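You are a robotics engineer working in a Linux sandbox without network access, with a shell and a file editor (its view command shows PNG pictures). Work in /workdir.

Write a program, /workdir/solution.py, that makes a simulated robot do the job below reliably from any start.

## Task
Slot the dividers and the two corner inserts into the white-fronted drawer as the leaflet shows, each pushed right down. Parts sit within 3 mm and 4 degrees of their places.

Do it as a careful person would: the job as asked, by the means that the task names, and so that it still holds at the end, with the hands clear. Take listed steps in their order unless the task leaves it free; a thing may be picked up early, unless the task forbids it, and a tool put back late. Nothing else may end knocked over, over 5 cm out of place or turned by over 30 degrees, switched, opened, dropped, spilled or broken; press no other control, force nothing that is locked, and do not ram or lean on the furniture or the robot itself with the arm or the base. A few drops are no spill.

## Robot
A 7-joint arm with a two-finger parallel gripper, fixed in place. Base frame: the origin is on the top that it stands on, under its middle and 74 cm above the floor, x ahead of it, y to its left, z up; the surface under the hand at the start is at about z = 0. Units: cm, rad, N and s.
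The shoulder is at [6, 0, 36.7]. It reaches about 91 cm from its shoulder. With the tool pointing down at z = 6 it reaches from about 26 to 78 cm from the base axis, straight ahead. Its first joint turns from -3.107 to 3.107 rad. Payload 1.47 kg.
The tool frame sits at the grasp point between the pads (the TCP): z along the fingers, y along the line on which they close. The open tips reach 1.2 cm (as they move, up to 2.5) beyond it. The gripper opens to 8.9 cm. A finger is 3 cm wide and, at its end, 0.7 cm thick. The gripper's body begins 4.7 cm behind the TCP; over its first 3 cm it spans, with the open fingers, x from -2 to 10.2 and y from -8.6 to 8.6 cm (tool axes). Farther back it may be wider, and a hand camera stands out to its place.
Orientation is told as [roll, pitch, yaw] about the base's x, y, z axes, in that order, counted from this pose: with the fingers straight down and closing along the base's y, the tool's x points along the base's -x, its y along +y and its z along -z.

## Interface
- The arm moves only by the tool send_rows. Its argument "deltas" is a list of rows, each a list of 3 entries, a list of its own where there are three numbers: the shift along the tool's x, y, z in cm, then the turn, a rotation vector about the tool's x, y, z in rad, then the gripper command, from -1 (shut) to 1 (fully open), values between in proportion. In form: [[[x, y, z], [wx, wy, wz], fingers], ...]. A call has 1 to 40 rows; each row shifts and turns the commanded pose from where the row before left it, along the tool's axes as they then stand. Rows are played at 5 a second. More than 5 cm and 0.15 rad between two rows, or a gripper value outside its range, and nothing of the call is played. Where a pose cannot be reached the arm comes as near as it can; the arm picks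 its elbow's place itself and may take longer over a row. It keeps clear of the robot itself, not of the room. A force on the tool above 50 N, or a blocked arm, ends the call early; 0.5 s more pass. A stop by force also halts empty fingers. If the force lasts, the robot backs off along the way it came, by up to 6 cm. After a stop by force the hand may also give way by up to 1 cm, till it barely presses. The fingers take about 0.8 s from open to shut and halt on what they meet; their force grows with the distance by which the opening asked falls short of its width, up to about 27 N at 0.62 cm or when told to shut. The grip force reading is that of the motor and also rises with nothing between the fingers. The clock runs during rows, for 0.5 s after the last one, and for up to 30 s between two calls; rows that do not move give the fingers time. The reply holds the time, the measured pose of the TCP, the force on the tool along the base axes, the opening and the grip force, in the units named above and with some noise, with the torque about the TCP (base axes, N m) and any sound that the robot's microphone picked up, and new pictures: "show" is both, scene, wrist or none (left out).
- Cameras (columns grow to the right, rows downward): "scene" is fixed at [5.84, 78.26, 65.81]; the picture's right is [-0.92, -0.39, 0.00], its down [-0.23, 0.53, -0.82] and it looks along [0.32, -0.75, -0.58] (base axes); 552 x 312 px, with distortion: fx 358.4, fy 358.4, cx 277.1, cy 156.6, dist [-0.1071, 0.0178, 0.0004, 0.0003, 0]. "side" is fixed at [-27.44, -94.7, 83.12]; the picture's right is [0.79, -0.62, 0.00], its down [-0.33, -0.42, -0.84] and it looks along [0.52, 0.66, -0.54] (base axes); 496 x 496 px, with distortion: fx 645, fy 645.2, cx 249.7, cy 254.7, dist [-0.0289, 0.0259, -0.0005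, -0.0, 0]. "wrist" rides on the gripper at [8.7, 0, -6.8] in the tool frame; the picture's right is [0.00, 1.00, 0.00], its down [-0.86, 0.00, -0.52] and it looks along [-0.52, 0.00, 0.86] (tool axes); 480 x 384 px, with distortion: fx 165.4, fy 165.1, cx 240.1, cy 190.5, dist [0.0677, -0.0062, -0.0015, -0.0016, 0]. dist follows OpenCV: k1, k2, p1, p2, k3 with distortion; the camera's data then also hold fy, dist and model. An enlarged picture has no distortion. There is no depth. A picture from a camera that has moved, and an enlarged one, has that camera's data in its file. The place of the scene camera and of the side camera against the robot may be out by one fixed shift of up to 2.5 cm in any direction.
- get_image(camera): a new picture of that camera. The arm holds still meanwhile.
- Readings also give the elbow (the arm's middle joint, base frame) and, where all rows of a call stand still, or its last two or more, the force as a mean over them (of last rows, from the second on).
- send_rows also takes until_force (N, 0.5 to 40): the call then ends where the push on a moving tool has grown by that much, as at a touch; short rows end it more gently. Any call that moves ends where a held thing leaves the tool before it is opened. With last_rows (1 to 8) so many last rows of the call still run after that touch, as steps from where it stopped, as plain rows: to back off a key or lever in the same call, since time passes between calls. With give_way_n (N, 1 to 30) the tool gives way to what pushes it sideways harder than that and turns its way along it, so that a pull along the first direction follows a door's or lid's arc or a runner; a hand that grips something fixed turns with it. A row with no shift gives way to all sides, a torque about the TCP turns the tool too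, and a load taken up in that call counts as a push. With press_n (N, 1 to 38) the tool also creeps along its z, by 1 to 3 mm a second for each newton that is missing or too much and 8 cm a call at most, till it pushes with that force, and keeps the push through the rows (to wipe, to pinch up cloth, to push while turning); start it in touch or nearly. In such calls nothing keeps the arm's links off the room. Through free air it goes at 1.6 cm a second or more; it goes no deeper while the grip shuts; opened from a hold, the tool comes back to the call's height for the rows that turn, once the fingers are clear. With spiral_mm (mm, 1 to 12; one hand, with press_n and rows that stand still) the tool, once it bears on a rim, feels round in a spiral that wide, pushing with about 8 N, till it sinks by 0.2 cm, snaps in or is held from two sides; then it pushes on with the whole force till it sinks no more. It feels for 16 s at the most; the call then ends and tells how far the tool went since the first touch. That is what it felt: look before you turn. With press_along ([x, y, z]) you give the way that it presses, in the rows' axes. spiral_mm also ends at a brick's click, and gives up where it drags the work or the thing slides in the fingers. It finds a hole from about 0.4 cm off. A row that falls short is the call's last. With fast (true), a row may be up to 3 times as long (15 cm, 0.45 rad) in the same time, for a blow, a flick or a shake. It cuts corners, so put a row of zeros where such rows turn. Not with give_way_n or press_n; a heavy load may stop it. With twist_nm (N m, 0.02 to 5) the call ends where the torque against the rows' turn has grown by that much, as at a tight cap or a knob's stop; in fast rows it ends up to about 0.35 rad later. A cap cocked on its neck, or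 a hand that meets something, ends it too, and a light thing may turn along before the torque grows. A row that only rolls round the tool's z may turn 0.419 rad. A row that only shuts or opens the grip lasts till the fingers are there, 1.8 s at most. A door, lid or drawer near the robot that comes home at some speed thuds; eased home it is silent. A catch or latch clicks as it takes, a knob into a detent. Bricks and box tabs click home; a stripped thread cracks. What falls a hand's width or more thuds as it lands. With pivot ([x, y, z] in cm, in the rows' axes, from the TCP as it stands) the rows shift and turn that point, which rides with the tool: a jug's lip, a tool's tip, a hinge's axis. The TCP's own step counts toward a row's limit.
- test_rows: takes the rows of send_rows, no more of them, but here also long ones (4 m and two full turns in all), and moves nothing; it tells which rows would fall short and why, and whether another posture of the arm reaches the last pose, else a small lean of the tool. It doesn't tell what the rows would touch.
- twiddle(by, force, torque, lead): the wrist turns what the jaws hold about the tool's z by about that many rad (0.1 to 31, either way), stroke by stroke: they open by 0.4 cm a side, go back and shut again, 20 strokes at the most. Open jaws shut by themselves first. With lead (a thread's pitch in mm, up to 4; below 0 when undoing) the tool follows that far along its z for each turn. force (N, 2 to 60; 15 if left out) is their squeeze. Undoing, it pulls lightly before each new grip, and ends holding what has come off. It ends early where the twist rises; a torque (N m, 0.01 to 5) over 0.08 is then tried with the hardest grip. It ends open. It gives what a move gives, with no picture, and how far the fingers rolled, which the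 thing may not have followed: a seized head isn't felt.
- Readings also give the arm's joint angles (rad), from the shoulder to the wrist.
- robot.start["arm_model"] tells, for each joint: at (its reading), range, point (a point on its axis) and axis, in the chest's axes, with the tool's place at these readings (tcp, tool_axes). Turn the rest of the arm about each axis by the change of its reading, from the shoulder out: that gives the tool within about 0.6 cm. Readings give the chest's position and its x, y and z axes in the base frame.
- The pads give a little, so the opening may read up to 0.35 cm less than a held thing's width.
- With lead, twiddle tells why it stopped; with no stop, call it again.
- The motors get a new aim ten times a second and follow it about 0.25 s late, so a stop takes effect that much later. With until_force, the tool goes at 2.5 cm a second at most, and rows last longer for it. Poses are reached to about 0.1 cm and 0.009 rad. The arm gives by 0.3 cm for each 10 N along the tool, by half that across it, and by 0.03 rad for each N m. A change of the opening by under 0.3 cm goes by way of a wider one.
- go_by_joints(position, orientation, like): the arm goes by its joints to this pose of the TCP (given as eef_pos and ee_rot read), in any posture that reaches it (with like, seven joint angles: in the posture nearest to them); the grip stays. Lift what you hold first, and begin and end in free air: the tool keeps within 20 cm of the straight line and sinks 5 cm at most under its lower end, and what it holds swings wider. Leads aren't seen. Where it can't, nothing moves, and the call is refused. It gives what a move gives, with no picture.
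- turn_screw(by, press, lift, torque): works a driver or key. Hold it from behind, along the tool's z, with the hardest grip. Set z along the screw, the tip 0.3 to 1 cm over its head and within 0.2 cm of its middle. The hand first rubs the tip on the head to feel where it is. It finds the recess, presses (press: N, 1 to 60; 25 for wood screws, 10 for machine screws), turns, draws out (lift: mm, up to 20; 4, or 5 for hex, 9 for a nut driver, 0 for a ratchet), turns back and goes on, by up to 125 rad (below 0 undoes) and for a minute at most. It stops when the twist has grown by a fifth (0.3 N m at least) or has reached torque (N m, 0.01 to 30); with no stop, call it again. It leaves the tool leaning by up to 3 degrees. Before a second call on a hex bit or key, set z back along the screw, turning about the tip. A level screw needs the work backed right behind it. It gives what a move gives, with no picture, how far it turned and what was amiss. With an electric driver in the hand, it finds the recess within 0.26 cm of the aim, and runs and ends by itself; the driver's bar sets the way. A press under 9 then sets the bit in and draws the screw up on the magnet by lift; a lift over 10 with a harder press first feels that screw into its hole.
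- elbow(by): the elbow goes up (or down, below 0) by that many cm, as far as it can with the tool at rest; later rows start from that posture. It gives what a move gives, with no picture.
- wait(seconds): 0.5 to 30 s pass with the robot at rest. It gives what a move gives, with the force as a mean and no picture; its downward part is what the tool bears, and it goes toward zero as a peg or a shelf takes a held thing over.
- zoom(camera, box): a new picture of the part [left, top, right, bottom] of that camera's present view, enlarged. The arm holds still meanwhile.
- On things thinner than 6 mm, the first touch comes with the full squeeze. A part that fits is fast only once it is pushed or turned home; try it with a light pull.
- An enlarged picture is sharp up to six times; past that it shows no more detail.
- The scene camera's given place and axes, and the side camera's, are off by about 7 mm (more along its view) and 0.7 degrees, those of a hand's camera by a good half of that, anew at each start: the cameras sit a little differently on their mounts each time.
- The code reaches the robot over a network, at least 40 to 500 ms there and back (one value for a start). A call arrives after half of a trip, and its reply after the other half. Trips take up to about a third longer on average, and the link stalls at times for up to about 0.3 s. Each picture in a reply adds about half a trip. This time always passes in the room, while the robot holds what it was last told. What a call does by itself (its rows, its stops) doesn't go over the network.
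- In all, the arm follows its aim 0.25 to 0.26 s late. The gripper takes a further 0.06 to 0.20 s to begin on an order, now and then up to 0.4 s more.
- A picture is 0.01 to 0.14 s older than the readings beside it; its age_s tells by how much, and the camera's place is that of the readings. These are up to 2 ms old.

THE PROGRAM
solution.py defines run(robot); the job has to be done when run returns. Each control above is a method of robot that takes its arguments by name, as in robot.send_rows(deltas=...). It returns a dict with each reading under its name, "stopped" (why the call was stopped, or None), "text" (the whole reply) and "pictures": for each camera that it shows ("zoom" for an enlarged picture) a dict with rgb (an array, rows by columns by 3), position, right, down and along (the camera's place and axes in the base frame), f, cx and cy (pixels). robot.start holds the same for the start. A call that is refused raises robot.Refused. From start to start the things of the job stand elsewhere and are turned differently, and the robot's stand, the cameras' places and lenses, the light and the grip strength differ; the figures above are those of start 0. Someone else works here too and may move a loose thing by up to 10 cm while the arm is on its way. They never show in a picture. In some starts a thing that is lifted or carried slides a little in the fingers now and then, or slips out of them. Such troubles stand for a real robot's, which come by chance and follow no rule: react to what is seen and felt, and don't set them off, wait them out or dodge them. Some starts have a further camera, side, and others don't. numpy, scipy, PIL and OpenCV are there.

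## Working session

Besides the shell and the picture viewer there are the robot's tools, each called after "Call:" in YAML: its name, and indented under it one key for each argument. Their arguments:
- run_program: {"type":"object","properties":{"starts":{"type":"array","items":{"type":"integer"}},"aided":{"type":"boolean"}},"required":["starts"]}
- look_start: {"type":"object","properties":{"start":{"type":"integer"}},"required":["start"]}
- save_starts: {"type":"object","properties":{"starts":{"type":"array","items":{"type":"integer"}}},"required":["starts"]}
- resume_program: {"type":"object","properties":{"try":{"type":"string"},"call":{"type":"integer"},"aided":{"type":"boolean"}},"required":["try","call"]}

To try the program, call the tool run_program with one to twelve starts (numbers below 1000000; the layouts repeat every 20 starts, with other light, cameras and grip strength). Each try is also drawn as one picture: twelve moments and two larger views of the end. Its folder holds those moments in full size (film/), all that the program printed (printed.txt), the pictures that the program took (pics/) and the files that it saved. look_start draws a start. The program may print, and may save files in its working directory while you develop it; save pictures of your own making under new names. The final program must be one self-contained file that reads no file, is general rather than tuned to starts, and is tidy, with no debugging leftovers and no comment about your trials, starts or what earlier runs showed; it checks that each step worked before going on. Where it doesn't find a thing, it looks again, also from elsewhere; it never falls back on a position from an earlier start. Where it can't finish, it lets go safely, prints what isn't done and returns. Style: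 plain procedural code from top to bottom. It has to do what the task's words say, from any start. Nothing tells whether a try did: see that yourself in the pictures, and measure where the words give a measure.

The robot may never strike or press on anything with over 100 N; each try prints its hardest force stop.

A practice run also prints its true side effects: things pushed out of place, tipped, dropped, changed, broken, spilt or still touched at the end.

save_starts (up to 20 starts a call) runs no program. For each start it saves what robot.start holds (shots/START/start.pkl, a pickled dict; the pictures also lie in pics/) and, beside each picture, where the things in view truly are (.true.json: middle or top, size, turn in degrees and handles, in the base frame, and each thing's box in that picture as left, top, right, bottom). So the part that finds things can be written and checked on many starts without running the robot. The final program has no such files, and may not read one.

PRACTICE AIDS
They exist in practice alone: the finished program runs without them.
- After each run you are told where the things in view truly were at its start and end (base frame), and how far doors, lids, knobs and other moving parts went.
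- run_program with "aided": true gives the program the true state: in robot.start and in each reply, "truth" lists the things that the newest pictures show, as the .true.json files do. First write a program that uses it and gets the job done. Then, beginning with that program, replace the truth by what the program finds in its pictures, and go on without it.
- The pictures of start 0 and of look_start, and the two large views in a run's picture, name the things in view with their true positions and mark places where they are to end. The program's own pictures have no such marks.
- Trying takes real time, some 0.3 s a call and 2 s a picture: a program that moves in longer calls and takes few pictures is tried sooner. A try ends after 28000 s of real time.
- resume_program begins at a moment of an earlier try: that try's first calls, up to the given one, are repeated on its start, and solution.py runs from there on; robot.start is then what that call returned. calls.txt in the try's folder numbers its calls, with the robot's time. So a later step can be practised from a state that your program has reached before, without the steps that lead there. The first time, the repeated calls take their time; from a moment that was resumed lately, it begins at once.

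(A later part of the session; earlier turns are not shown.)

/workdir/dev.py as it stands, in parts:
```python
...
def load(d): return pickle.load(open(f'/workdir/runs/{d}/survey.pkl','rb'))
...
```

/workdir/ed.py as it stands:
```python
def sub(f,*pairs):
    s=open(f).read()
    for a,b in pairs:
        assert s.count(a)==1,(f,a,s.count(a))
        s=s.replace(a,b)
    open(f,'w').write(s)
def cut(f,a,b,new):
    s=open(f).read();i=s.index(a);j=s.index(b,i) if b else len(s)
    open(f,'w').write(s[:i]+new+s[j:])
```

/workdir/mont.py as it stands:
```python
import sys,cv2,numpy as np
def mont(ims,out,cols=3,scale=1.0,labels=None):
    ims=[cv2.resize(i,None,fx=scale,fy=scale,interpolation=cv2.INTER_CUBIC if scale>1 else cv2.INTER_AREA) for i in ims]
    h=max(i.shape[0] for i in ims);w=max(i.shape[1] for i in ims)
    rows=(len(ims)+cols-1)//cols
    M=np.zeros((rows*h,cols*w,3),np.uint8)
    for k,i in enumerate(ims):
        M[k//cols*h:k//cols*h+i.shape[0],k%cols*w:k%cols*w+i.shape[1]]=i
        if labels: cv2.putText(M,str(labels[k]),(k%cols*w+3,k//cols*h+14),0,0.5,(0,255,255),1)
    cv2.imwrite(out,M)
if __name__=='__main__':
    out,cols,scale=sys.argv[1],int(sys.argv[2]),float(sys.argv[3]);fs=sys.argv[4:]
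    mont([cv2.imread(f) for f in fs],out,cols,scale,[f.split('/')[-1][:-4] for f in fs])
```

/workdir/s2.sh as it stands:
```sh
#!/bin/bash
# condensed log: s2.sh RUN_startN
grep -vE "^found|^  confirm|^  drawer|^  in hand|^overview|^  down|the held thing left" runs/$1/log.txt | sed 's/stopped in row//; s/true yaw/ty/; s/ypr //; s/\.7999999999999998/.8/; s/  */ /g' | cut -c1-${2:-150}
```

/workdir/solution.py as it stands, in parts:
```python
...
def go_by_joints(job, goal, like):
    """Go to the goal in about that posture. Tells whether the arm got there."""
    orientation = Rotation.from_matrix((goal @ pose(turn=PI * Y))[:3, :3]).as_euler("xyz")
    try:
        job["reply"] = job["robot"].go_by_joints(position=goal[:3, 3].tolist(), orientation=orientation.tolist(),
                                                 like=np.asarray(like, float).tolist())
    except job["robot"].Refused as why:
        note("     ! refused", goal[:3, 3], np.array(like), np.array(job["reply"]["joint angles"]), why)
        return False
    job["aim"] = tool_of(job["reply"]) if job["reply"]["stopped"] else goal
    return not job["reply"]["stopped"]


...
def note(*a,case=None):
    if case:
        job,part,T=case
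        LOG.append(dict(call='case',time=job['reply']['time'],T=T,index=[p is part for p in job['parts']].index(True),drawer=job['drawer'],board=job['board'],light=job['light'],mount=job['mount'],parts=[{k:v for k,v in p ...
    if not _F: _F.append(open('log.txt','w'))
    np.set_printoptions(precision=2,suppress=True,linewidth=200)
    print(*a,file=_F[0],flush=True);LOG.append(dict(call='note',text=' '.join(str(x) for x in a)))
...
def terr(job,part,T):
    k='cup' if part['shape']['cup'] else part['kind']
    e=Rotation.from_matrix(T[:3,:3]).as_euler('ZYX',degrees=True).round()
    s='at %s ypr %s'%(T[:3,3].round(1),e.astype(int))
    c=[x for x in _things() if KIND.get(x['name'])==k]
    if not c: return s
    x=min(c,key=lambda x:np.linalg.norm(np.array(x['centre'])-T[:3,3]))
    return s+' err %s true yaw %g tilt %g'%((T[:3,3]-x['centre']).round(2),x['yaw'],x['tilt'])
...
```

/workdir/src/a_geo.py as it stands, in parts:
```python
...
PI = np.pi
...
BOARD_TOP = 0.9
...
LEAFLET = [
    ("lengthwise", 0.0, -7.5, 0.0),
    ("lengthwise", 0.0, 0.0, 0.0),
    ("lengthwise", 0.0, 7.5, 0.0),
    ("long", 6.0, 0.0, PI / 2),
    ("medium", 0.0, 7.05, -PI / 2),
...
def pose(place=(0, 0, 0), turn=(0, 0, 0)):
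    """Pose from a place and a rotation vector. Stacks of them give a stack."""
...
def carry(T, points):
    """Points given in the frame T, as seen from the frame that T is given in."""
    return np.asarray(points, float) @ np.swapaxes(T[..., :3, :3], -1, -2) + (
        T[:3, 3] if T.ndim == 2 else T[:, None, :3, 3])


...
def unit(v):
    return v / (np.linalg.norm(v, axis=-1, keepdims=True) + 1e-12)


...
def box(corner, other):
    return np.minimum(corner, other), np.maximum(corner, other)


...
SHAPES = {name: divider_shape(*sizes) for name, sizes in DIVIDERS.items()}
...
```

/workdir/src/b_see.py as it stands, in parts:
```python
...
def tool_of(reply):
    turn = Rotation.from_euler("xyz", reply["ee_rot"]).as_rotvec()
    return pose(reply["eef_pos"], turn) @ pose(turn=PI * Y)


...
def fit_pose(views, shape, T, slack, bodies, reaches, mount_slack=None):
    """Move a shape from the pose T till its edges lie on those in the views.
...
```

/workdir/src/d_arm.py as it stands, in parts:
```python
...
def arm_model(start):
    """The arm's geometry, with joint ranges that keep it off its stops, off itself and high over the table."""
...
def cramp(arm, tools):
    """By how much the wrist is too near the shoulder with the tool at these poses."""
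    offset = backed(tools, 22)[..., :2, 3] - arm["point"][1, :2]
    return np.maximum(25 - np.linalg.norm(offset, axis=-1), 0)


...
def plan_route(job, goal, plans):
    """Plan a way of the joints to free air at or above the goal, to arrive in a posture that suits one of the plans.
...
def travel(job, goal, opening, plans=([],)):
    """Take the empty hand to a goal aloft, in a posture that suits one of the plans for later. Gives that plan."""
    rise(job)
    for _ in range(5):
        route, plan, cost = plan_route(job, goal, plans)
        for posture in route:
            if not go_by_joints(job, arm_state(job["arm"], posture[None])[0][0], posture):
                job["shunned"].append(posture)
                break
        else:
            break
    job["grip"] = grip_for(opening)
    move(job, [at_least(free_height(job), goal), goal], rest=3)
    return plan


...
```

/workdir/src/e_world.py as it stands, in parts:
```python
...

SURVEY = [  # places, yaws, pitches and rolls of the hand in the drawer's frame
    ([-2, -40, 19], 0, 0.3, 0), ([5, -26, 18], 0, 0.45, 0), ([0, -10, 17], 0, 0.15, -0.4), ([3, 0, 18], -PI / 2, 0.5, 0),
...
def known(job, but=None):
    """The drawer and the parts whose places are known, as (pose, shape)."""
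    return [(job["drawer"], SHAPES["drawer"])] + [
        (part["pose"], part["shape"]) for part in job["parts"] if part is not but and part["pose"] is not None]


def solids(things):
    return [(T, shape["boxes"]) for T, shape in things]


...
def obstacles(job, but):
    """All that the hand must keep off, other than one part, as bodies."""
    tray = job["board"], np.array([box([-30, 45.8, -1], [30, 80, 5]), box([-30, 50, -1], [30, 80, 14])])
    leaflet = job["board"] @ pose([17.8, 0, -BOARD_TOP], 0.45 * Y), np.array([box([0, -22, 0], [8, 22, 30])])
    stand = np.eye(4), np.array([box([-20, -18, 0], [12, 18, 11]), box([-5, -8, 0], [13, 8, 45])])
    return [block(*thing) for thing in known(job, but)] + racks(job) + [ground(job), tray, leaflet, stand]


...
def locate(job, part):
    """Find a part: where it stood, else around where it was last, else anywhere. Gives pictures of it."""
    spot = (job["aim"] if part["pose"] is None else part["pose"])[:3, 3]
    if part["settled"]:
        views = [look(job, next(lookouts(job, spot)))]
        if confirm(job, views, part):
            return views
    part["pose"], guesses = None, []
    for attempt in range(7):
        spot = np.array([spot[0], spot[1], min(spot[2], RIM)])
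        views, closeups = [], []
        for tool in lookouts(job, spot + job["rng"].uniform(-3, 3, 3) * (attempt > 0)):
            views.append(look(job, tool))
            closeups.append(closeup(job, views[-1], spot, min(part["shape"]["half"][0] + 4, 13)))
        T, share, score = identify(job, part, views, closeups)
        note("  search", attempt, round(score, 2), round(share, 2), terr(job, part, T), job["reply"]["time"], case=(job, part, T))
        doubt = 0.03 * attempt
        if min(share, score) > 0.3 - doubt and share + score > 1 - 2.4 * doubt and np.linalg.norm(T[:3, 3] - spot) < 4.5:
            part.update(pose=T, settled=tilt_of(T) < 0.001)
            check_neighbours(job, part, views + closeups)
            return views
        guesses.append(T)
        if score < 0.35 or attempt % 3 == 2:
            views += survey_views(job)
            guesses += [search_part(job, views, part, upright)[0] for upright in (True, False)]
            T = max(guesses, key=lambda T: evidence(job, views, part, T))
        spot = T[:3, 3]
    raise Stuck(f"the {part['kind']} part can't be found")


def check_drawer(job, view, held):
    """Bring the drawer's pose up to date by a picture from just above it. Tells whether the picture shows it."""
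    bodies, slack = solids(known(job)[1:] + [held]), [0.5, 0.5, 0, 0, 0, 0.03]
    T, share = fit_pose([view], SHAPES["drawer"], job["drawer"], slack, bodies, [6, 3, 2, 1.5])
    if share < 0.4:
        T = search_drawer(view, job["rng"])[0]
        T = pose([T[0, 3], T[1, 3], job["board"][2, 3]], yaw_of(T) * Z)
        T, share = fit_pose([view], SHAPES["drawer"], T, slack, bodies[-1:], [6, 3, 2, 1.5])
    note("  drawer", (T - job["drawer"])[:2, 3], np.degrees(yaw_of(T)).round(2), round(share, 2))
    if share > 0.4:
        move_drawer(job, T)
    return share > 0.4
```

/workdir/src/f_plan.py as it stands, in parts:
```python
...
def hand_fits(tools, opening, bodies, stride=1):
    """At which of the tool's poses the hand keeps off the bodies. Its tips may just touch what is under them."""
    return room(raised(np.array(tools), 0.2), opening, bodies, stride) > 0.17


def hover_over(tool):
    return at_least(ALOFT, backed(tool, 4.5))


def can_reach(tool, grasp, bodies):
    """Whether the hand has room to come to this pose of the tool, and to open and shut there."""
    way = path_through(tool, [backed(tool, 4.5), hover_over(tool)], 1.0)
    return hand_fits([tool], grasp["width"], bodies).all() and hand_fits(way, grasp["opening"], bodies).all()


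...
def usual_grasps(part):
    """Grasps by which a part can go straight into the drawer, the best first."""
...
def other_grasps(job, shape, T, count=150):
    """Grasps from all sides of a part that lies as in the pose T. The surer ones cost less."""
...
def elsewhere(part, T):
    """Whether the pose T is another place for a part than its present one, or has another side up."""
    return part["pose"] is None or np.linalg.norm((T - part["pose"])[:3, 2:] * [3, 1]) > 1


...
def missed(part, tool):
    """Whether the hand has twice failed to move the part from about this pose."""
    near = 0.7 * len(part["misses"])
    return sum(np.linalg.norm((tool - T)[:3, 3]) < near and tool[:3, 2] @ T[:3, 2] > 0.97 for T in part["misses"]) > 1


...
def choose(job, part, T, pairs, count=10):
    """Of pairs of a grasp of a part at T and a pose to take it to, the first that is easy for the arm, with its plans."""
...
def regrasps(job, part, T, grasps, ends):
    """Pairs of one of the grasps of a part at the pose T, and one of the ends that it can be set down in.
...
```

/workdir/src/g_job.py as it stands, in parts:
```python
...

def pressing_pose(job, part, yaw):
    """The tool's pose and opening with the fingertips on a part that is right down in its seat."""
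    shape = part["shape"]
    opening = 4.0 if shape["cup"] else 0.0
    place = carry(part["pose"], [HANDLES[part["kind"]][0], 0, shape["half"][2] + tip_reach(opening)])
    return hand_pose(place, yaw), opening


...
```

```bash
cd /workdir && sed -n '670,684p' runs/026_start63/calls.txt; head -5 runs/026_start63/calls.txt
```

```text
670 1532.1 s get_image
671 1532.3 s zoom
672 1534.2 s go_by_joints
673 1535.8 s go_by_joints
674 1537.3 s go_by_joints
675 1538.9 s go_by_joints
676 1540.5 s send_rows
677 1540.7 s get_image
678 1540.9 s zoom
679 1572.8 s go_by_joints
680 1575.3 s send_rows
681 1579.1 s send_rows
682 1583.2 s send_rows
683 1587.8 s send_rows
684 1588.7 s send_rows
1 3.2 s go_by_joints
2 4.4 s go_by_joints
3 6.0 s send_rows
4 6.1 s get_image
5 12.4 s go_by_joints
```

```bash
cd /workdir && cat > t51.py <<'E'
from dev import *
L=pickle.load(open('runs/026_start60/log.pkl','rb'))
for r in L:
    if 'joint angles' in r and 615<r.get('time',0)<672 and r['call'] not in('get_image','zoom'): print(r['call'],r['time'],r['eef_pos'],np.round(r['joint angles'],2),r.get('elbow'),[r[k] for k in r if k.startswith('out of')])
E
timeout 300 python3 t51.py; grep -n "meet the robot" runs/022_start41/log.txt | cut -c1-220
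```

```text
go_by_joints 620.5 [38.06, -27.55, 24.98] [-1.95  0.2   1.2   2.16 -0.01  1.08 -2.15] [7.87, -8.89, 64.79] []
go_by_joints 622.6 [38.06, -28.8, 33.96] [-2.77  0.27  2.12  2.15 -0.25  1.15 -1.72] [2.61, -5.94, 65.65] []
go_by_joints 624.8 [25.82, -28.62, 15.94] [-2.63  0.97  1.62  2.57 -1.18  1.1  -1.4 ] [-12.42, -16.81, 53.62] []
send_rows 627.3 [25.81, -28.64, 15.95] [-2.63  0.97  1.62  2.57 -1.18  1.1  -1.4 ] [-12.27, -16.12, 53.49] []
send_rows 630.3 [25.83, -28.67, 11.26] [-2.52  0.97  1.44  2.57 -1.32  1.01 -1.34] [-11.05, -18.5, 52.78] []
send_rows 633.3 [25.83, -28.63, 6.75] [-2.42  1.01  1.26  2.54 -1.47  0.95 -1.27] [-10.03, -20.98, 50.96] []
send_rows 635.3 [25.82, -28.63, 6.74] [-2.42  1.01  1.26  2.54 -1.47  0.95 -1.27] [-10.03, -20.98, 50.96] []
send_rows 637.2 [25.79, -28.64, 8.06] [-2.45  0.99  1.31  2.55 -1.42  0.96 -1.29] [-10.19, -19.89, 51.48] []
send_rows 642.3 [28.45, -7.77, 15.77] [-2.38  1.34  1.79  2.93 -1.3   1.4  -1.02] [-11.1, -22.91, 44.51] []
elbow 643.5 [28.44, -7.77, 15.77] [-2.38  1.34  1.79  2.93 -1.3   1.4  -1.02] [-11.1, -22.91, 44.51] ['row 1']
send_rows 647.5 [28.43, -7.78, 13.21] [-2.34  1.61  1.62  2.93 -1.52  1.62 -0.98] [-10.42, -24.83, 35.74] []
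send_rows 651.0 [28.36, -7.82, 11.69] [-2.35  1.63  1.55  2.93 -1.6   1.62 -0.98] [-10.65, -24.87, 34.84] []
send_rows 653.2 [28.26, -7.78, 11.13] [-2.35  1.46  1.54  2.94 -1.58  1.46 -0.98] [-10.67, -24.51, 39.55] []
send_rows 654.2 [28.26, -7.78, 11.13] [-2.35  1.46  1.54  2.94 -1.58  1.46 -0.98] [-10.76, -24.56, 39.45] ["row 1 (row 1: the arm would meet the robot's body; short by 0.3 cm and 0.0 rad)"]
send_rows 657.8 [28.39, -7.76, 6.56] [-2.28  1.44  1.32  2.9  -1.78  1.39 -0.94] [-9.47, -25.79, 38.86] []
send_rows 659.7 [28.39, -7.76, 6.56] [-2.28  1.44  1.32  2.9  -1.78  1.39 -0.94] [-9.47, -25.79, 38.86] []
send_rows 661.0 [28.27, -7.65, 11.0] [-2.33  1.44  1.54  2.94 -1.57  1.44 -0.97] [-10.45, -24.67, 40.38] []
send_rows 662.9 [28.25, -7.69, 11.0] [-2.33  1.44  1.54  2.93 -1.57  1.44 -0.97] [-10.45, -24.67, 40.38] []
send_rows 663.9 [28.34, -7.5, 11.0] [-2.33  1.44  1.54  2.93 -1.57  1.44 -0.96] [-9.99, -24.79, 40.12] ["row 1 (row 1: the arm would meet the robot's body; short by 0.7 cm and 0.0 rad)"]
send_rows 665.0 [28.34, -7.51, 11.0] [-2.33  1.44  1.54  2.93 -1.57  1.44 -0.96] [-9.99, -24.79, 40.12] ["row 1 (row 1: the arm would meet the robot's body; short by 0.4 cm and 0.0 rad)"]
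send_rows 666.0 [28.34, -7.51, 11.0] [-2.33  1.44  1.54  2.93 -1.57  1.44 -0.96] [-9.99, -24.79, 40.12] ["row 1 (row 1: the arm would meet the robot's body; short by 0.4 cm and 0.0 rad)"]
send_rows 667.0 [28.34, -7.51, 11.0] [-2.33  1.44  1.54  2.93 -1.57  1.44 -0.96] [-9.99, -24.79, 40.12] ["row 1 (row 1: the arm would meet the robot's body; short by 0.4 cm and 0.0 rad)"]
send_rows 668.1 [28.34, -7.51, 11.0] [-2.33  1.44  1.54  2.93 -1.57  1.44 -0.96] [-9.99, -24.79, 40.12] ["row 1 (row 1: the arm would meet the robot's body; short by 2.3 cm and 0.0 rad)"]
send_rows 669.2 [28.36, -7.4, 11.3] [-2.33  1.45  1.55  2.93 -1.56  1.46 -0.96] [-9.86, -24.87, 40.12] ["row 1 (row 1: the arm would meet the robot's body; short by 3.0 cm and 0.0 rad)"]
go_by_joints 671.7 [30.95, -11.01, 16.92] [-2.25  1.24  1.8   2.77 -1.24  1.42 -0.06] [-7.01, -24.44, 47.05] []
23:     ! send_rows 275.8 [19.03, 7.22, 7.48] F [0.2, 1.1, 0.1] op 0.0  ["row 5 (row 5: the arm would meet the robot's body; short by 0.3 cm and 0.0 rad)"] []
43:     ! send_rows 560.1 [18.87, 7.35, 7.19] F [0.4, 0.0, -0.1] op 0.0  ["row 8 (row 8: the arm would meet the robot's body; short by 0.3 cm and 0.0 rad)"] []
48:     ! send_rows 637.4 [18.83, 7.32, 7.57] F [0.4, -0.5, 0.7] op 0.0  ["row 4 (row 4: the arm would meet the robot's body; short by 0.3 cm and 0.0 rad)"] []
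53:     ! send_rows 713.0 [18.59, 7.17, 7.63] F [0.4, -0.4, -0.3] op 0.0  ["row 4 (row 4: the arm would meet the robot's body; short by 0.3 cm and 0.0 rad)"] []
```

Call:
resume_program:
  try: "026_start63"
  call: 678
  aided: true

```text
start 63: the program ran to its end; ended at 2011 s after 260 calls; force stops 0; side effects: none; picture: runs/027_start63/film.png
truly, at the start (base frame, cm): lengthwise divider middle [33.5, 9.8, 3.7], turned 0.0 degrees; lengthwise divider middle [33.5, 15.0, 3.7], turned 0.0 degrees; lengthwise divider middle [33.5, 20.2, 3.7], turned 0.0 degrees; long cross divider middle [33.5, -35.8, 3.7], turned 0.0 degrees; medium cross divider middle [26.7, -41.0, 3.7], turned 0.0 degrees; medium cross divider middle [26.7, -46.2, 3.7], turned 0.0 degrees; short cross divider middle [44.0, -41.0, 3.7], turned 0.0 degrees; short cross divider middle [44.0, -46.2, 3.7], turned 0.0 degrees; corner insert middle [38.3, 25.6, 4.0], turned 160.0 degrees; corner insert middle [41.2, -53.1, 4.0], turned -178.0 degrees; drawer leaflet middle [61.8, -13.0, 13.3], turned -90.0 degrees; maple drawer box middle [33.5, -13.0, 5.0], turned -90.0 degrees; drawer job board middle [33.5, -13.0, 1.0], turned -90.0 degrees
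truly, at the end (base frame, cm): lengthwise divider middle [33.6, 0.6, 5.2], turned 0.0 degrees; lengthwise divider middle [34.3, -11.7, 4.5], turned 0.0 degrees; lengthwise divider middle [34.5, -0.2, 8.1], turned -20.0 degrees; long cross divider middle [33.6, -31.5, 1.7], turned 3.0 degrees; medium cross divider middle [26.7, -41.5, 3.6], turned 0.0 degrees; medium cross divider middle [28.2, -18.8, 4.5], turned 89.0 degrees; short cross divider middle [28.9, -7.1, 6.4], turned -3.0 degrees; short cross divider middle [44.7, -48.9, 3.5], turned 1.0 degrees; corner insert middle [38.3, 25.6, 4.0], turned 160.0 degrees; corner insert middle [41.3, -53.2, 4.0], turned -179.0 degrees; maple drawer box middle [33.4, -11.7, 5.0], turned -90.0 degrees; drawer job board middle [33.5, -13.0, 1.0], turned -90.0 degrees; drawer leaflet middle [61.8, -13.0, 13.3], turned -90.0 degrees
Stopped: the short part can't be found. Not fitted: short, teal, white.
```

View /workdir/runs/027_start63/film.png

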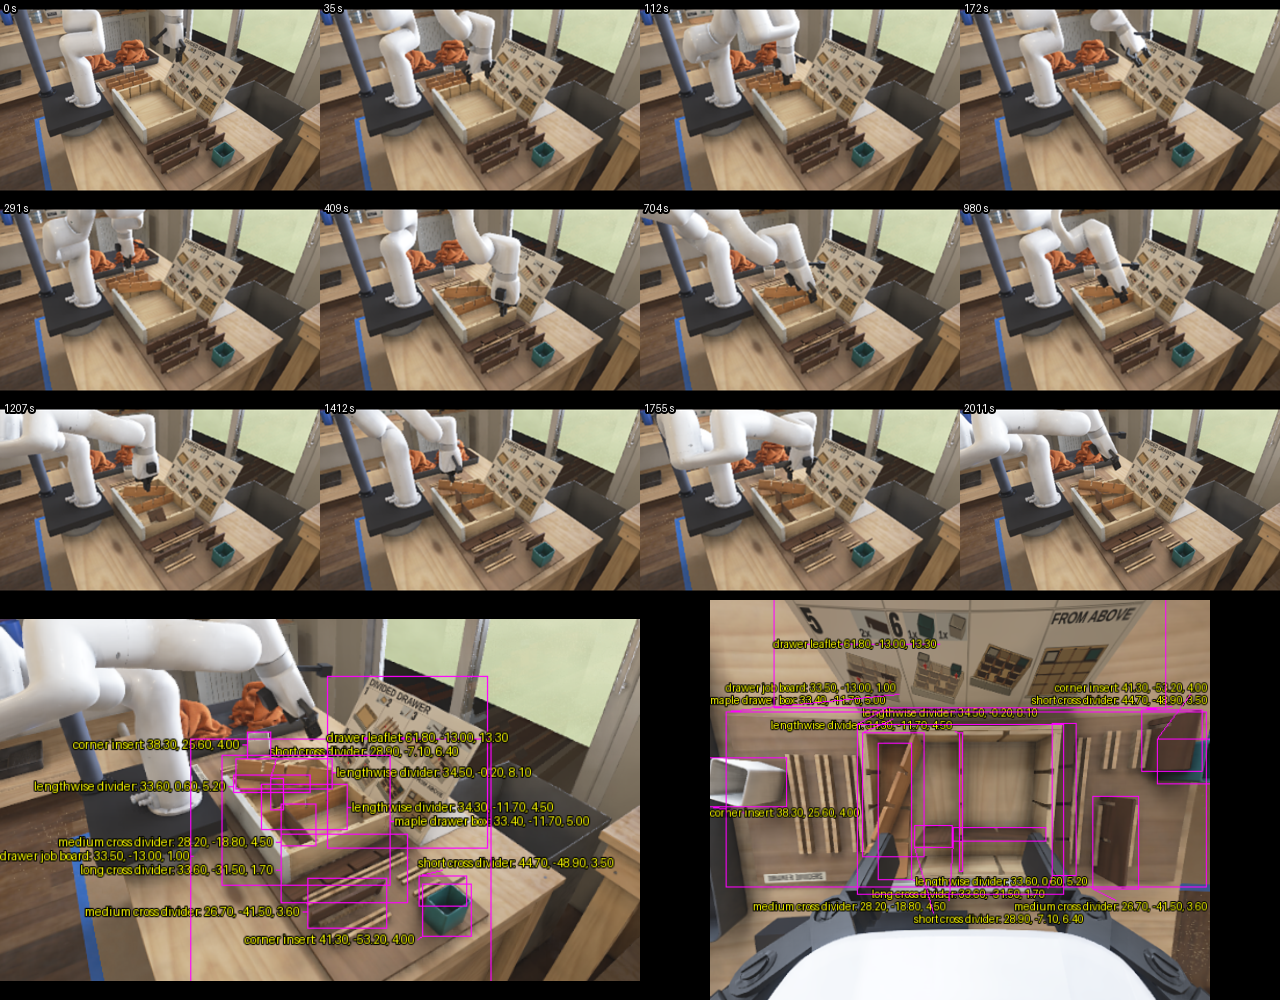

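```bash
cd /workdir; ls runs/027_start63; ./s2.sh 027_start63 | head -30; head -3 runs/027_start63/calls.txt; sed -n '675,682p' runs/027_start63/calls.txt
```

```text
calls.txt
film
film.png
log.pkl
log.txt
pics
printed.txt
solution.py
short 1526.3
 search 0 0.62 0.39 at [ 42.5 -48.9 3.8] [ 1 -1 27] err [-0.05 0.28 0.2 ] ty 0 tilt 21 1551.5
 neighbour 0.69 at [ 41.2 -53. 3.9] [2 1 3] err [-0.11 0.16 -0.07] ty -179 tilt 0
 SHOVE push [ 35.64 -48.52 3.63] 15.0 [2.7 0. 0. ]
 shoved [2.3 0. 0. ] [-0.2, -0.5, 0.6]
short 1608.2
 search 0 0.73 0.0 at [ 36.8 -31.3 1.8] [-178 1 100] err [-7.85 17.57 -1.7 ] ty 1 tilt 27 1636.0
 search 1 0.73 0.34 at [ 29.3 -31.9 2.1] [-180 0 85] err [-15.41 17.02 -1.43] ty 1 tilt 27 1674.4
 search 2 0.76 0.45 at [ 37.9 -31.3 2. ] [ 2 3 -92] err [-6.78 17.62 -1.48] ty 1 tilt 27 1716.1
 search 3 0.7 0.32 at [ 29.3 -31.8 1.8] [-180 0 90] err [-15.41 17.05 -1.66] ty 1 tilt 27 1811.0
 search 4 0.75 0.4 at [ 37.9 -31.2 2. ] [ 1 4 -97] err [-6.82 17.68 -1.46] ty 1 tilt 27 1849.6
 search 5 0.7 0.44 at [ 29.3 -31.8 2.1] [-180 -1 87] err [-15.41 17.06 -1.35] ty 1 tilt 27 1883.0
 search 6 0.72 0.0 at [ 29.5 -32. 2.2] [178 8 97] err [-15.23 16.94 -1.31] ty 1 tilt 27 1986.8
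STUCK the short part can't be found
 ! send_rows 2000.5 [45.89, -50.86, 26.54] F [-0.2, -0.5, -0.3] op 8.89 ['row 3 (row 3: the arm is stretched; short by 1.9 cm and 0.0 rad)'] []
VERDICT [('lengthwise', (array([ 0.11, 7.46, -0. ]), 0)), ('lengthwise', (array([-0.66, 4.76, 0.7 ]), 90)), ('long', (array([ -6.63, -19.81, -2.8 ]), 
end None
1 3.2 s go_by_joints
2 4.4 s go_by_joints
3 6.0 s send_rows
675 1524.4 s go_by_joints
676 1526.0 s send_rows
677 1526.1 s get_image
678 1526.3 s zoom
679 1528.4 s go_by_joints
680 1530.0 s go_by_joints
681 1531.7 s send_rows
682 1531.8 s get_image
```

```bash
cd /workdir && cat > final.py <<'E'
# builds the final program from src: removes the note(...) statements
import ast,glob,sys
src=''.join(open(f).read() for f in sorted(glob.glob('/workdir/src/*.py')))
lines=src.split('\n');drop=set()
for node in ast.walk(ast.parse(src)):
    if isinstance(node,ast.Expr) and isinstance(node.value,ast.Call) and getattr(node.value.func,'id','')=='note':
        drop|=set(range(node.lineno-1,node.end_lineno))
out='\n'.join(l for k,l in enumerate(lines) if k not in drop).replace('.Refused as why:','.Refused:')
ast.parse(out)
for w in('note(','terr(','verdict','truth','open(','pickle'): assert w not in out,w
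open(sys.argv[1] if len(sys.argv)>1 else '/workdir/solution.py','w').write(out)
print(len(out.split('\n')),'lines; longest',max(map(len,out.split('\n'))))
E
python3 final.py /tmp/fin.py; awk 'length>120{print FILENAME":"FNR": "length": "$0}' /tmp/fin.py; python3 -m pyflakes /tmp/fin.py 2>&1 | head; python3 -m pycodestyle --version 2>&1 | head -1
```

```text
1703 lines; longest 132
/tmp/fin.py:280: 125:         near = np.flatnonzero((z < middle[2] + reach[2]) & (abs(y - middle[1]) < reach[1]) & (abs(x - middle[0]) < reach[0]))
/tmp/fin.py:601: 132:         return map_coordinates(field, np.moveaxis((carry(poses, points) - corner) / cell - 0.5, -1, 0), order=order, mode="nearest")
/tmp/fin.py:618: 125:         poses = poses @ pose(turn=rng.normal(size=(count, 3)) * [0.6, 0.3, 0] * rng.random((count, 1))) @ pose(turn=quarters)
/tmp/fin.py:698: 128:     tops = [(15 if "drawer" in job else 0) if part["pose"] is None else carry(part["pose"], part["shape"]["points"])[:, 2].max()
/tmp/fin.py:891: 121:     ([-2, -40, 19], 0, 0.3, 0), ([5, -26, 18], 0, 0.45, 0), ([0, -10, 17], 0, 0.15, -0.4), ([3, 0, 18], -PI / 2, 0.5, 0),
/tmp/fin.py:916: 126:             rails.append((part["home"], np.array([box([-0.8 * a, 0.4 * s, -h], [0.8 * a, 1.2 * s, 1 - h]) for s in (-1, 1)])))
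/tmp/fin.py:1017: 122:     """Fit a part to the views from the pose T, if level as standing on the board. Also gives the share of edges found."""
/tmp/fin.py:1100: 121:         if min(share, score) > 0.3 - doubt and share + score > 1 - 2.4 * doubt and np.linalg.norm(T[:3, 3] - spot) < 4.5:
/tmp/fin.py:1231: 122:     onward = [elsewhere(part, T) and choose(job, part, T, regrasps(job, part, T, other_grasps(job, shape, T), upright), 3)
/tmp/fin.py:1234: 121:     on_wall = [T @ pose(turn=turn * Z) for T, cost in zip(on_wall, costs) if cost < min(costs) + 0.5 for turn in (0, PI)]
/tmp/fin.py:1236: 124:                 for x, y, turn in ((-0.8, 25, 2.25), (-0.8, 28, 2.25), (-0.8, 34, -2.25), (-7, 34, -2.25), (-7, 37, -2.25))]
/tmp/fin.py:1266: 122:     """Of pairs of a grasp of a part at T and a pose to take it to, the first that is easy for the arm, with its plans."""
/tmp/fin.py:1270: 122:         options.append(dict(grasp, end=end, plans=plans, effort=plan_route(job, hover_over(T @ grasp["tool"]), plans)[2]))
/tmp/fin.py:1273: 121:     return min((option for option in options if option["effort"] < 2), key=lambda option: option["effort"], default=None)
/tmp/fin.py:1321: 124:             free = any(can_reach(twin["pose"] @ grasp["tool"], grasp, obstacles(job, twin)) for grasp in usual_grasps(twin))
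/tmp/fin.py:1339: 122:     costs = 0.3 * (abs(tips[:, 1]) + tips[:, 2] + cramp(job["arm"], heading @ tools)) + abs(pitch) + abs(roll) + 2 * later
/tmp/fin.py:1389: 121:         if not missed(part, tool) and hand_fits(stroke, 0, bodies).all() and plan_route(job, stroke[0], [stroke])[2] < 1:
/tmp/fin.py:1404: 127:     tries = [(4 * unit(shift), True) for shift in shifts[:4] if abs(unit(shift) @ T[:3, 1]) > 0.9 and not part["shape"]["cup"]]
/tmp/fin.py:1665: 125:     """Look at the filled drawer. Feel for each part that doesn't seem right down in its seat, and fit it anew if need be."""
/tmp/fin.py:1667: 125:     T, share = fit_pose(views, SHAPES["drawer"], job["drawer"], [0.5, 0.5, 0, 0, 0, 0.03], solids(known(job)[1:]), [6, 3, 2])
/tmp/fin.py:1689: 121:     parts = [dict(kind=kind, shape=SHAPES[kind], pose=None, home=None, seat=None, settled=False, fitted=False, misses=[])
/tmp/fin.py:1691: 123:     job = dict(robot=robot, reply=robot.start, aim=tool_of(robot.start), grip=1.0, arm=arm_model(robot.start), parts=parts,
/tmp/fin.py:1701: 125:         print(f"Stopped: {reason}. Not fitted: {', '.join(part['kind'] for part in parts if not part['fitted']) or 'none'}.")
python3.13: No module named pyflakes
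python3.13: No module named pycodestyle
```

```bash
cd /workdir && cp -r src old/src027 && python3 - <<'E'
from ed import *
sub('src/a_geo.py',('''        near = np.flatnonzero((z < middle[2] + reach[2]) & (abs(y - middle[1]) < reach[1]) & (abs(x - middle[0]) < reach[0]))
''','''        beside = (abs(x - middle[0]) < reach[0]) & (abs(y - middle[1]) < reach[1])
        near = np.flatnonzero(beside & (z < middle[2] + reach[2]))
'''))
sub('src/c_find.py',('''        return map_coordinates(field, np.moveaxis((carry(poses, points) - corner) / cell - 0.5, -1, 0), order=order, mode="nearest")
''','''        cells = (carry(poses, points) - corner) / cell - 0.5
        return map_coordinates(field, np.moveaxis(cells, -1, 0), order=order, mode="nearest")
'''),('''        poses = poses @ pose(turn=rng.normal(size=(count, 3)) * [0.6, 0.3, 0] * rng.random((count, 1))) @ pose(turn=quarters)
''','''        leans = rng.normal(size=(count, 3)) * [0.6, 0.3, 0] * rng.random((count, 1))
        poses = poses @ pose(turn=leans) @ pose(turn=quarters)
'''))
sub('src/d_arm.py',('''    tops = [(15 if "drawer" in job else 0) if part["pose"] is None else carry(part["pose"], part["shape"]["points"])[:, 2].max()
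            for part in job["parts"]]
''','''    astray = 15 if "drawer" in job else 0
    tops = [astray if part["pose"] is None else carry(part["pose"], part["shape"]["points"])[:, 2].max()
            for part in job["parts"]]
'''),('route, plan, cost = plan_route(job, goal, plans)','route, plan, _ = plan_route(job, goal, plans)'))
sub('src/e_world.py',('''    ([-2, -40, 19], 0, 0.3, 0), ([5, -26, 18], 0, 0.45, 0), ([0, -10, 17], 0, 0.15, -0.4), ([3, 0, 18], -PI / 2, 0.5, 0),
    ([3, 0, 18], PI / 2, 0.2, 0), ([0, 10, 17], 0, 0.15, 0.4), ([5, 26, 18], 0, 0.45, 0), ([-2, 40, 19], 0, 0.3, 0)]
''','''    ([-2, -40, 19], 0, 0.3, 0), ([5, -26, 18], 0, 0.45, 0), ([0, -10, 17], 0, 0.15, -0.4),
    ([3, 0, 18], -PI / 2, 0.5, 0), ([3, 0, 18], PI / 2, 0.2, 0),
    ([0, 10, 17], 0, 0.15, 0.4), ([5, 26, 18], 0, 0.45, 0), ([-2, 40, 19], 0, 0.3, 0)]
'''),('''            rails.append((part["home"], np.array([box([-0.8 * a, 0.4 * s, -h], [0.8 * a, 1.2 * s, 1 - h]) for s in (-1, 1)])))
''','''            pair = [box([-0.8 * a, 0.4 * side, -h], [0.8 * a, 1.2 * side, 1 - h]) for side in (-1, 1)]
            rails.append((part["home"], np.array(pair)))
'''),('''"""Fit a part to the views from the pose T, if level as standing on the board. Also gives the share of edges found."""''',
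'''"""Fit a part to the views from the pose T, if level as standing on the board. Also gives the share of edges."""'''),
('''        doubt = 0.03 * attempt
        if min(share, score) > 0.3 - doubt and share + score > 1 - 2.4 * doubt and np.linalg.norm(T[:3, 3] - spot) < 4.5:
''','''        doubt = 0.03 * attempt
        sure = min(share, score) > 0.3 - doubt and share + score > 1 - 2.4 * doubt
        if sure and np.linalg.norm(T[:3, 3] - spot) < 4.5:
'''))
sub('src/f_plan.py',('''    onward = [elsewhere(part, T) and choose(job, part, T, regrasps(job, part, T, other_grasps(job, shape, T), upright), 3)
              for T in on_wall]
    costs = [option["cost"] + option["effort"] if option else np.inf for option in onward]
    on_wall = [T @ pose(turn=turn * Z) for T, cost in zip(on_wall, costs) if cost < min(costs) + 0.5 for turn in (0, PI)]
    toppling = [job["board"] @ pose([x, side * y, 2.9], side * turn * X) for side in (-1, 1)
                for x, y, turn in ((-0.8, 25, 2.25), (-0.8, 28, 2.25), (-0.8, 34, -2.25), (-7, 34, -2.25), (-7, 37, -2.25))]
''','''    on_wall = [T for T in on_wall if elsewhere(part, T)]
    onward = [choose(job, part, T, regrasps(job, part, T, other_grasps(job, shape, T), upright), 3) for T in on_wall]
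    costs = [option["cost"] + option["effort"] if option else np.inf for option in onward]
    on_wall = [T @ pose(turn=turn * Z) for T, cost in zip(on_wall, costs) for turn in (0, PI)
               if cost < min(costs) + 0.5]
    spots = ((-0.8, 25, 1), (-0.8, 28, 1), (-0.8, 34, -1), (-7, 34, -1), (-7, 37, -1))
    toppling = [job["board"] @ pose([x, side * y, 2.9], 2.25 * side * way * X) for side in (-1, 1) for x, y, way in spots]
'''),('''"""Of pairs of a grasp of a part at T and a pose to take it to, the first that is easy for the arm, with its plans."""''',
'''"""Of pairs of a grasp of a part at T and a pose to take it to, the first that is easy for the arm."""'''),
('''        options.append(dict(grasp, end=end, plans=plans, effort=plan_route(job, hover_over(T @ grasp["tool"]), plans)[2]))
        if options[-1]["effort"] < 0.5:
            break
    return min((option for option in options if option["effort"] < 2), key=lambda option: option["effort"], default=None)
''','''        cost = plan_route(job, hover_over(T @ grasp["tool"]), plans)[2]
        if cost < 2:
            options.append(dict(grasp, end=end, plans=plans, effort=cost))
        if cost < 0.5:
            break
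    return min(options, key=lambda option: option["effort"], default=None)
'''),('''            free = any(can_reach(twin["pose"] @ grasp["tool"], grasp, obstacles(job, twin)) for grasp in usual_grasps(twin))
''','''            bodies = obstacles(job, twin)
            free = any(can_reach(twin["pose"] @ grasp["tool"], grasp, bodies) for grasp in usual_grasps(twin))
'''),('''    costs = 0.3 * (abs(tips[:, 1]) + tips[:, 2] + cramp(job["arm"], heading @ tools)) + abs(pitch) + abs(roll) + 2 * later
''','''    costs = (0.3 * (abs(tips[:, 1]) + tips[:, 2] + cramp(job["arm"], heading @ tools))
             + abs(pitch) + abs(roll) + 2 * later)
'''),('''        if not missed(part, tool) and hand_fits(stroke, 0, bodies).all() and plan_route(job, stroke[0], [stroke])[2] < 1:
''','''        free = not missed(part, tool) and hand_fits(stroke, 0, bodies).all()
        if free and plan_route(job, stroke[0], [stroke])[2] < 1:
'''),('''    tries = [(4 * unit(shift), True) for shift in shifts[:4] if abs(unit(shift) @ T[:3, 1]) > 0.9 and not part["shape"]["cup"]]
''','''    tries = [(4 * unit(shift), True) for shift in shifts[:4]
             if abs(unit(shift) @ T[:3, 1]) > 0.9 and not part["shape"]["cup"]]
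'''))
sub('src/g_job.py',('''"""Look at the filled drawer. Feel for each part that doesn't seem right down in its seat, and fit it anew if need be."""''',
'''"""Look at the filled drawer. Feel for each part that doesn't seem right down, and fit it anew if need be."""'''),
('''    T, share = fit_pose(views, SHAPES["drawer"], job["drawer"], [0.5, 0.5, 0, 0, 0, 0.03], solids(known(job)[1:]), [6, 3, 2])
''','''    T, share = fit_pose(views, SHAPES["drawer"], job["drawer"], DRAWER_SLACK, solids(known(job)[1:]), [6, 3, 2])
'''),('''    parts = [dict(kind=kind, shape=SHAPES[kind], pose=None, home=None, seat=None, settled=False, fitted=False, misses=[])
             for kind, *_ in LEAFLET]
    job = dict(robot=robot, reply=robot.start, aim=tool_of(robot.start), grip=1.0, arm=arm_model(robot.start), parts=parts,
               mount=np.eye(4), board=pose([34, -8, BOARD_TOP]), rng=np.random.default_rng(0), shunned=[])
''','''    parts = [dict(kind=kind, shape=SHAPES[kind], pose=None, home=None, seat=None, settled=False, fitted=False,
                  misses=[]) for kind, *_ in LEAFLET]
    job = dict(robot=robot, reply=robot.start, aim=tool_of(robot.start), grip=1.0, arm=arm_model(robot.start),
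               parts=parts, mount=np.eye(4), board=pose(BOARD_TOP * Z), rng=np.random.default_rng(0), shunned=[])
'''),('''        print(f"Stopped: {reason}. Not fitted: {', '.join(part['kind'] for part in parts if not part['fitted']) or 'none'}.")
''','''        left = ", ".join(part["kind"] for part in parts if not part["fitted"])
        print(f"Stopped: {reason}. Not fitted: {left or 'none'}.")
'''))
sub('src/e_world.py',('''    bodies, slack = solids(known(job)[1:] + [held]), [0.5, 0.5, 0, 0, 0, 0.03]
    T, share = fit_pose([view], SHAPES["drawer"], job["drawer"], slack, bodies, [6, 3, 2, 1.5])
''','''    bodies = solids(known(job)[1:] + [held])
    T, share = fit_pose([view], SHAPES["drawer"], job["drawer"], DRAWER_SLACK, bodies, [6, 3, 2, 1.5])
'''),('''T, slack, bodies[-1:], [6, 3, 2, 1.5])''','''T, DRAWER_SLACK, bodies[-1:], [6, 3, 2, 1.5])'''),
('''SURVEY = [  # places''','''DRAWER_SLACK = [0.5, 0.5, 0, 0, 0, 0.03]  # how far the drawer may shift and turn between two looks
SURVEY = [  # places'''))
E
python3 final.py /tmp/fin.py; awk 'length>120{print FILENAME":"FNR": "length": "$0}' /tmp/fin.py
cat > unused.py <<'E'
import ast,sys,re
s=open(sys.argv[1]).read();t=ast.parse(s)
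for n in t.body:
    names=[n.name] if isinstance(n,(ast.FunctionDef,ast.ClassDef)) else [x.id for x in ast.walk(n) if isinstance(x,ast.Name) and isinstance(x.ctx,ast.Store)] if isinstance(n,ast.Assign) and not any(isinstance(y,(ast.DictComp,ast.ListComp)) for y in ast.walk(n)) else []
    for m in names:
        if len(re.findall(r'\b'+m+r'\b',s))<2: print('unused',m)
    if isinstance(n,ast.FunctionDef):
        st={x.id for x in ast.walk(n) if isinstance(x,ast.Name) and isinstance(x.ctx,ast.Store)}|{a.arg for x in ast.walk(n) if isinstance(x,ast.arguments) for a in x.args}
        ld={x.id for x in ast.walk(n) if isinstance(x,ast.Name) and isinstance(x.ctx,ast.Load)}
        if st-ld-{'_'}: print(n.name,st-ld-{'_'})
E
python3 unused.py /tmp/fin.py
```

```text
1719 lines; longest 122
/tmp/fin.py:1245: 122:     toppling = [job["board"] @ pose([x, side * y, 2.9], 2.25 * side * way * X) for side in (-1, 1) for x, y, way in spots]
pressing_pose {'job'}
```

```bash
cd /workdir && python3 - <<'E'
from ed import *
sub('src/f_plan.py',('''    toppling = [job["board"] @ pose([x, side * y, 2.9], 2.25 * side * way * X) for side in (-1, 1) for x, y, way in spots]
''','''    toppling = [job["board"] @ pose([x, side * y, 2.9], 2.25 * side * way * X)
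                for side in (-1, 1) for x, y, way in spots]
'''))
s=open('src/g_job.py').read().replace('pressing_pose(job, part, yaw)','pressing_pose(part, yaw)');open('src/g_job.py','w').write(s)
E
OMP_NUM_THREADS=1 timeout 300 python3 t47.py 026_start63 13; python3 final.py; python3 unused.py solution.py; python3 -c "import solution"; cp solution.py old/final028.py
```

```text
== short [ 44.2 -46.3   3.8] [-180.   -1.  179.] places [16, 2, 10] 12.5
  grasp [-0.1  0.  -3. ] 0.6 3.4 slant 1.0 yaw 0.0 -> end [ 33.5 -47.    3.9] [  0.   0. 129.] slant 51.0 cost 0.11
  time 14.7
1720 lines; longest 120
```

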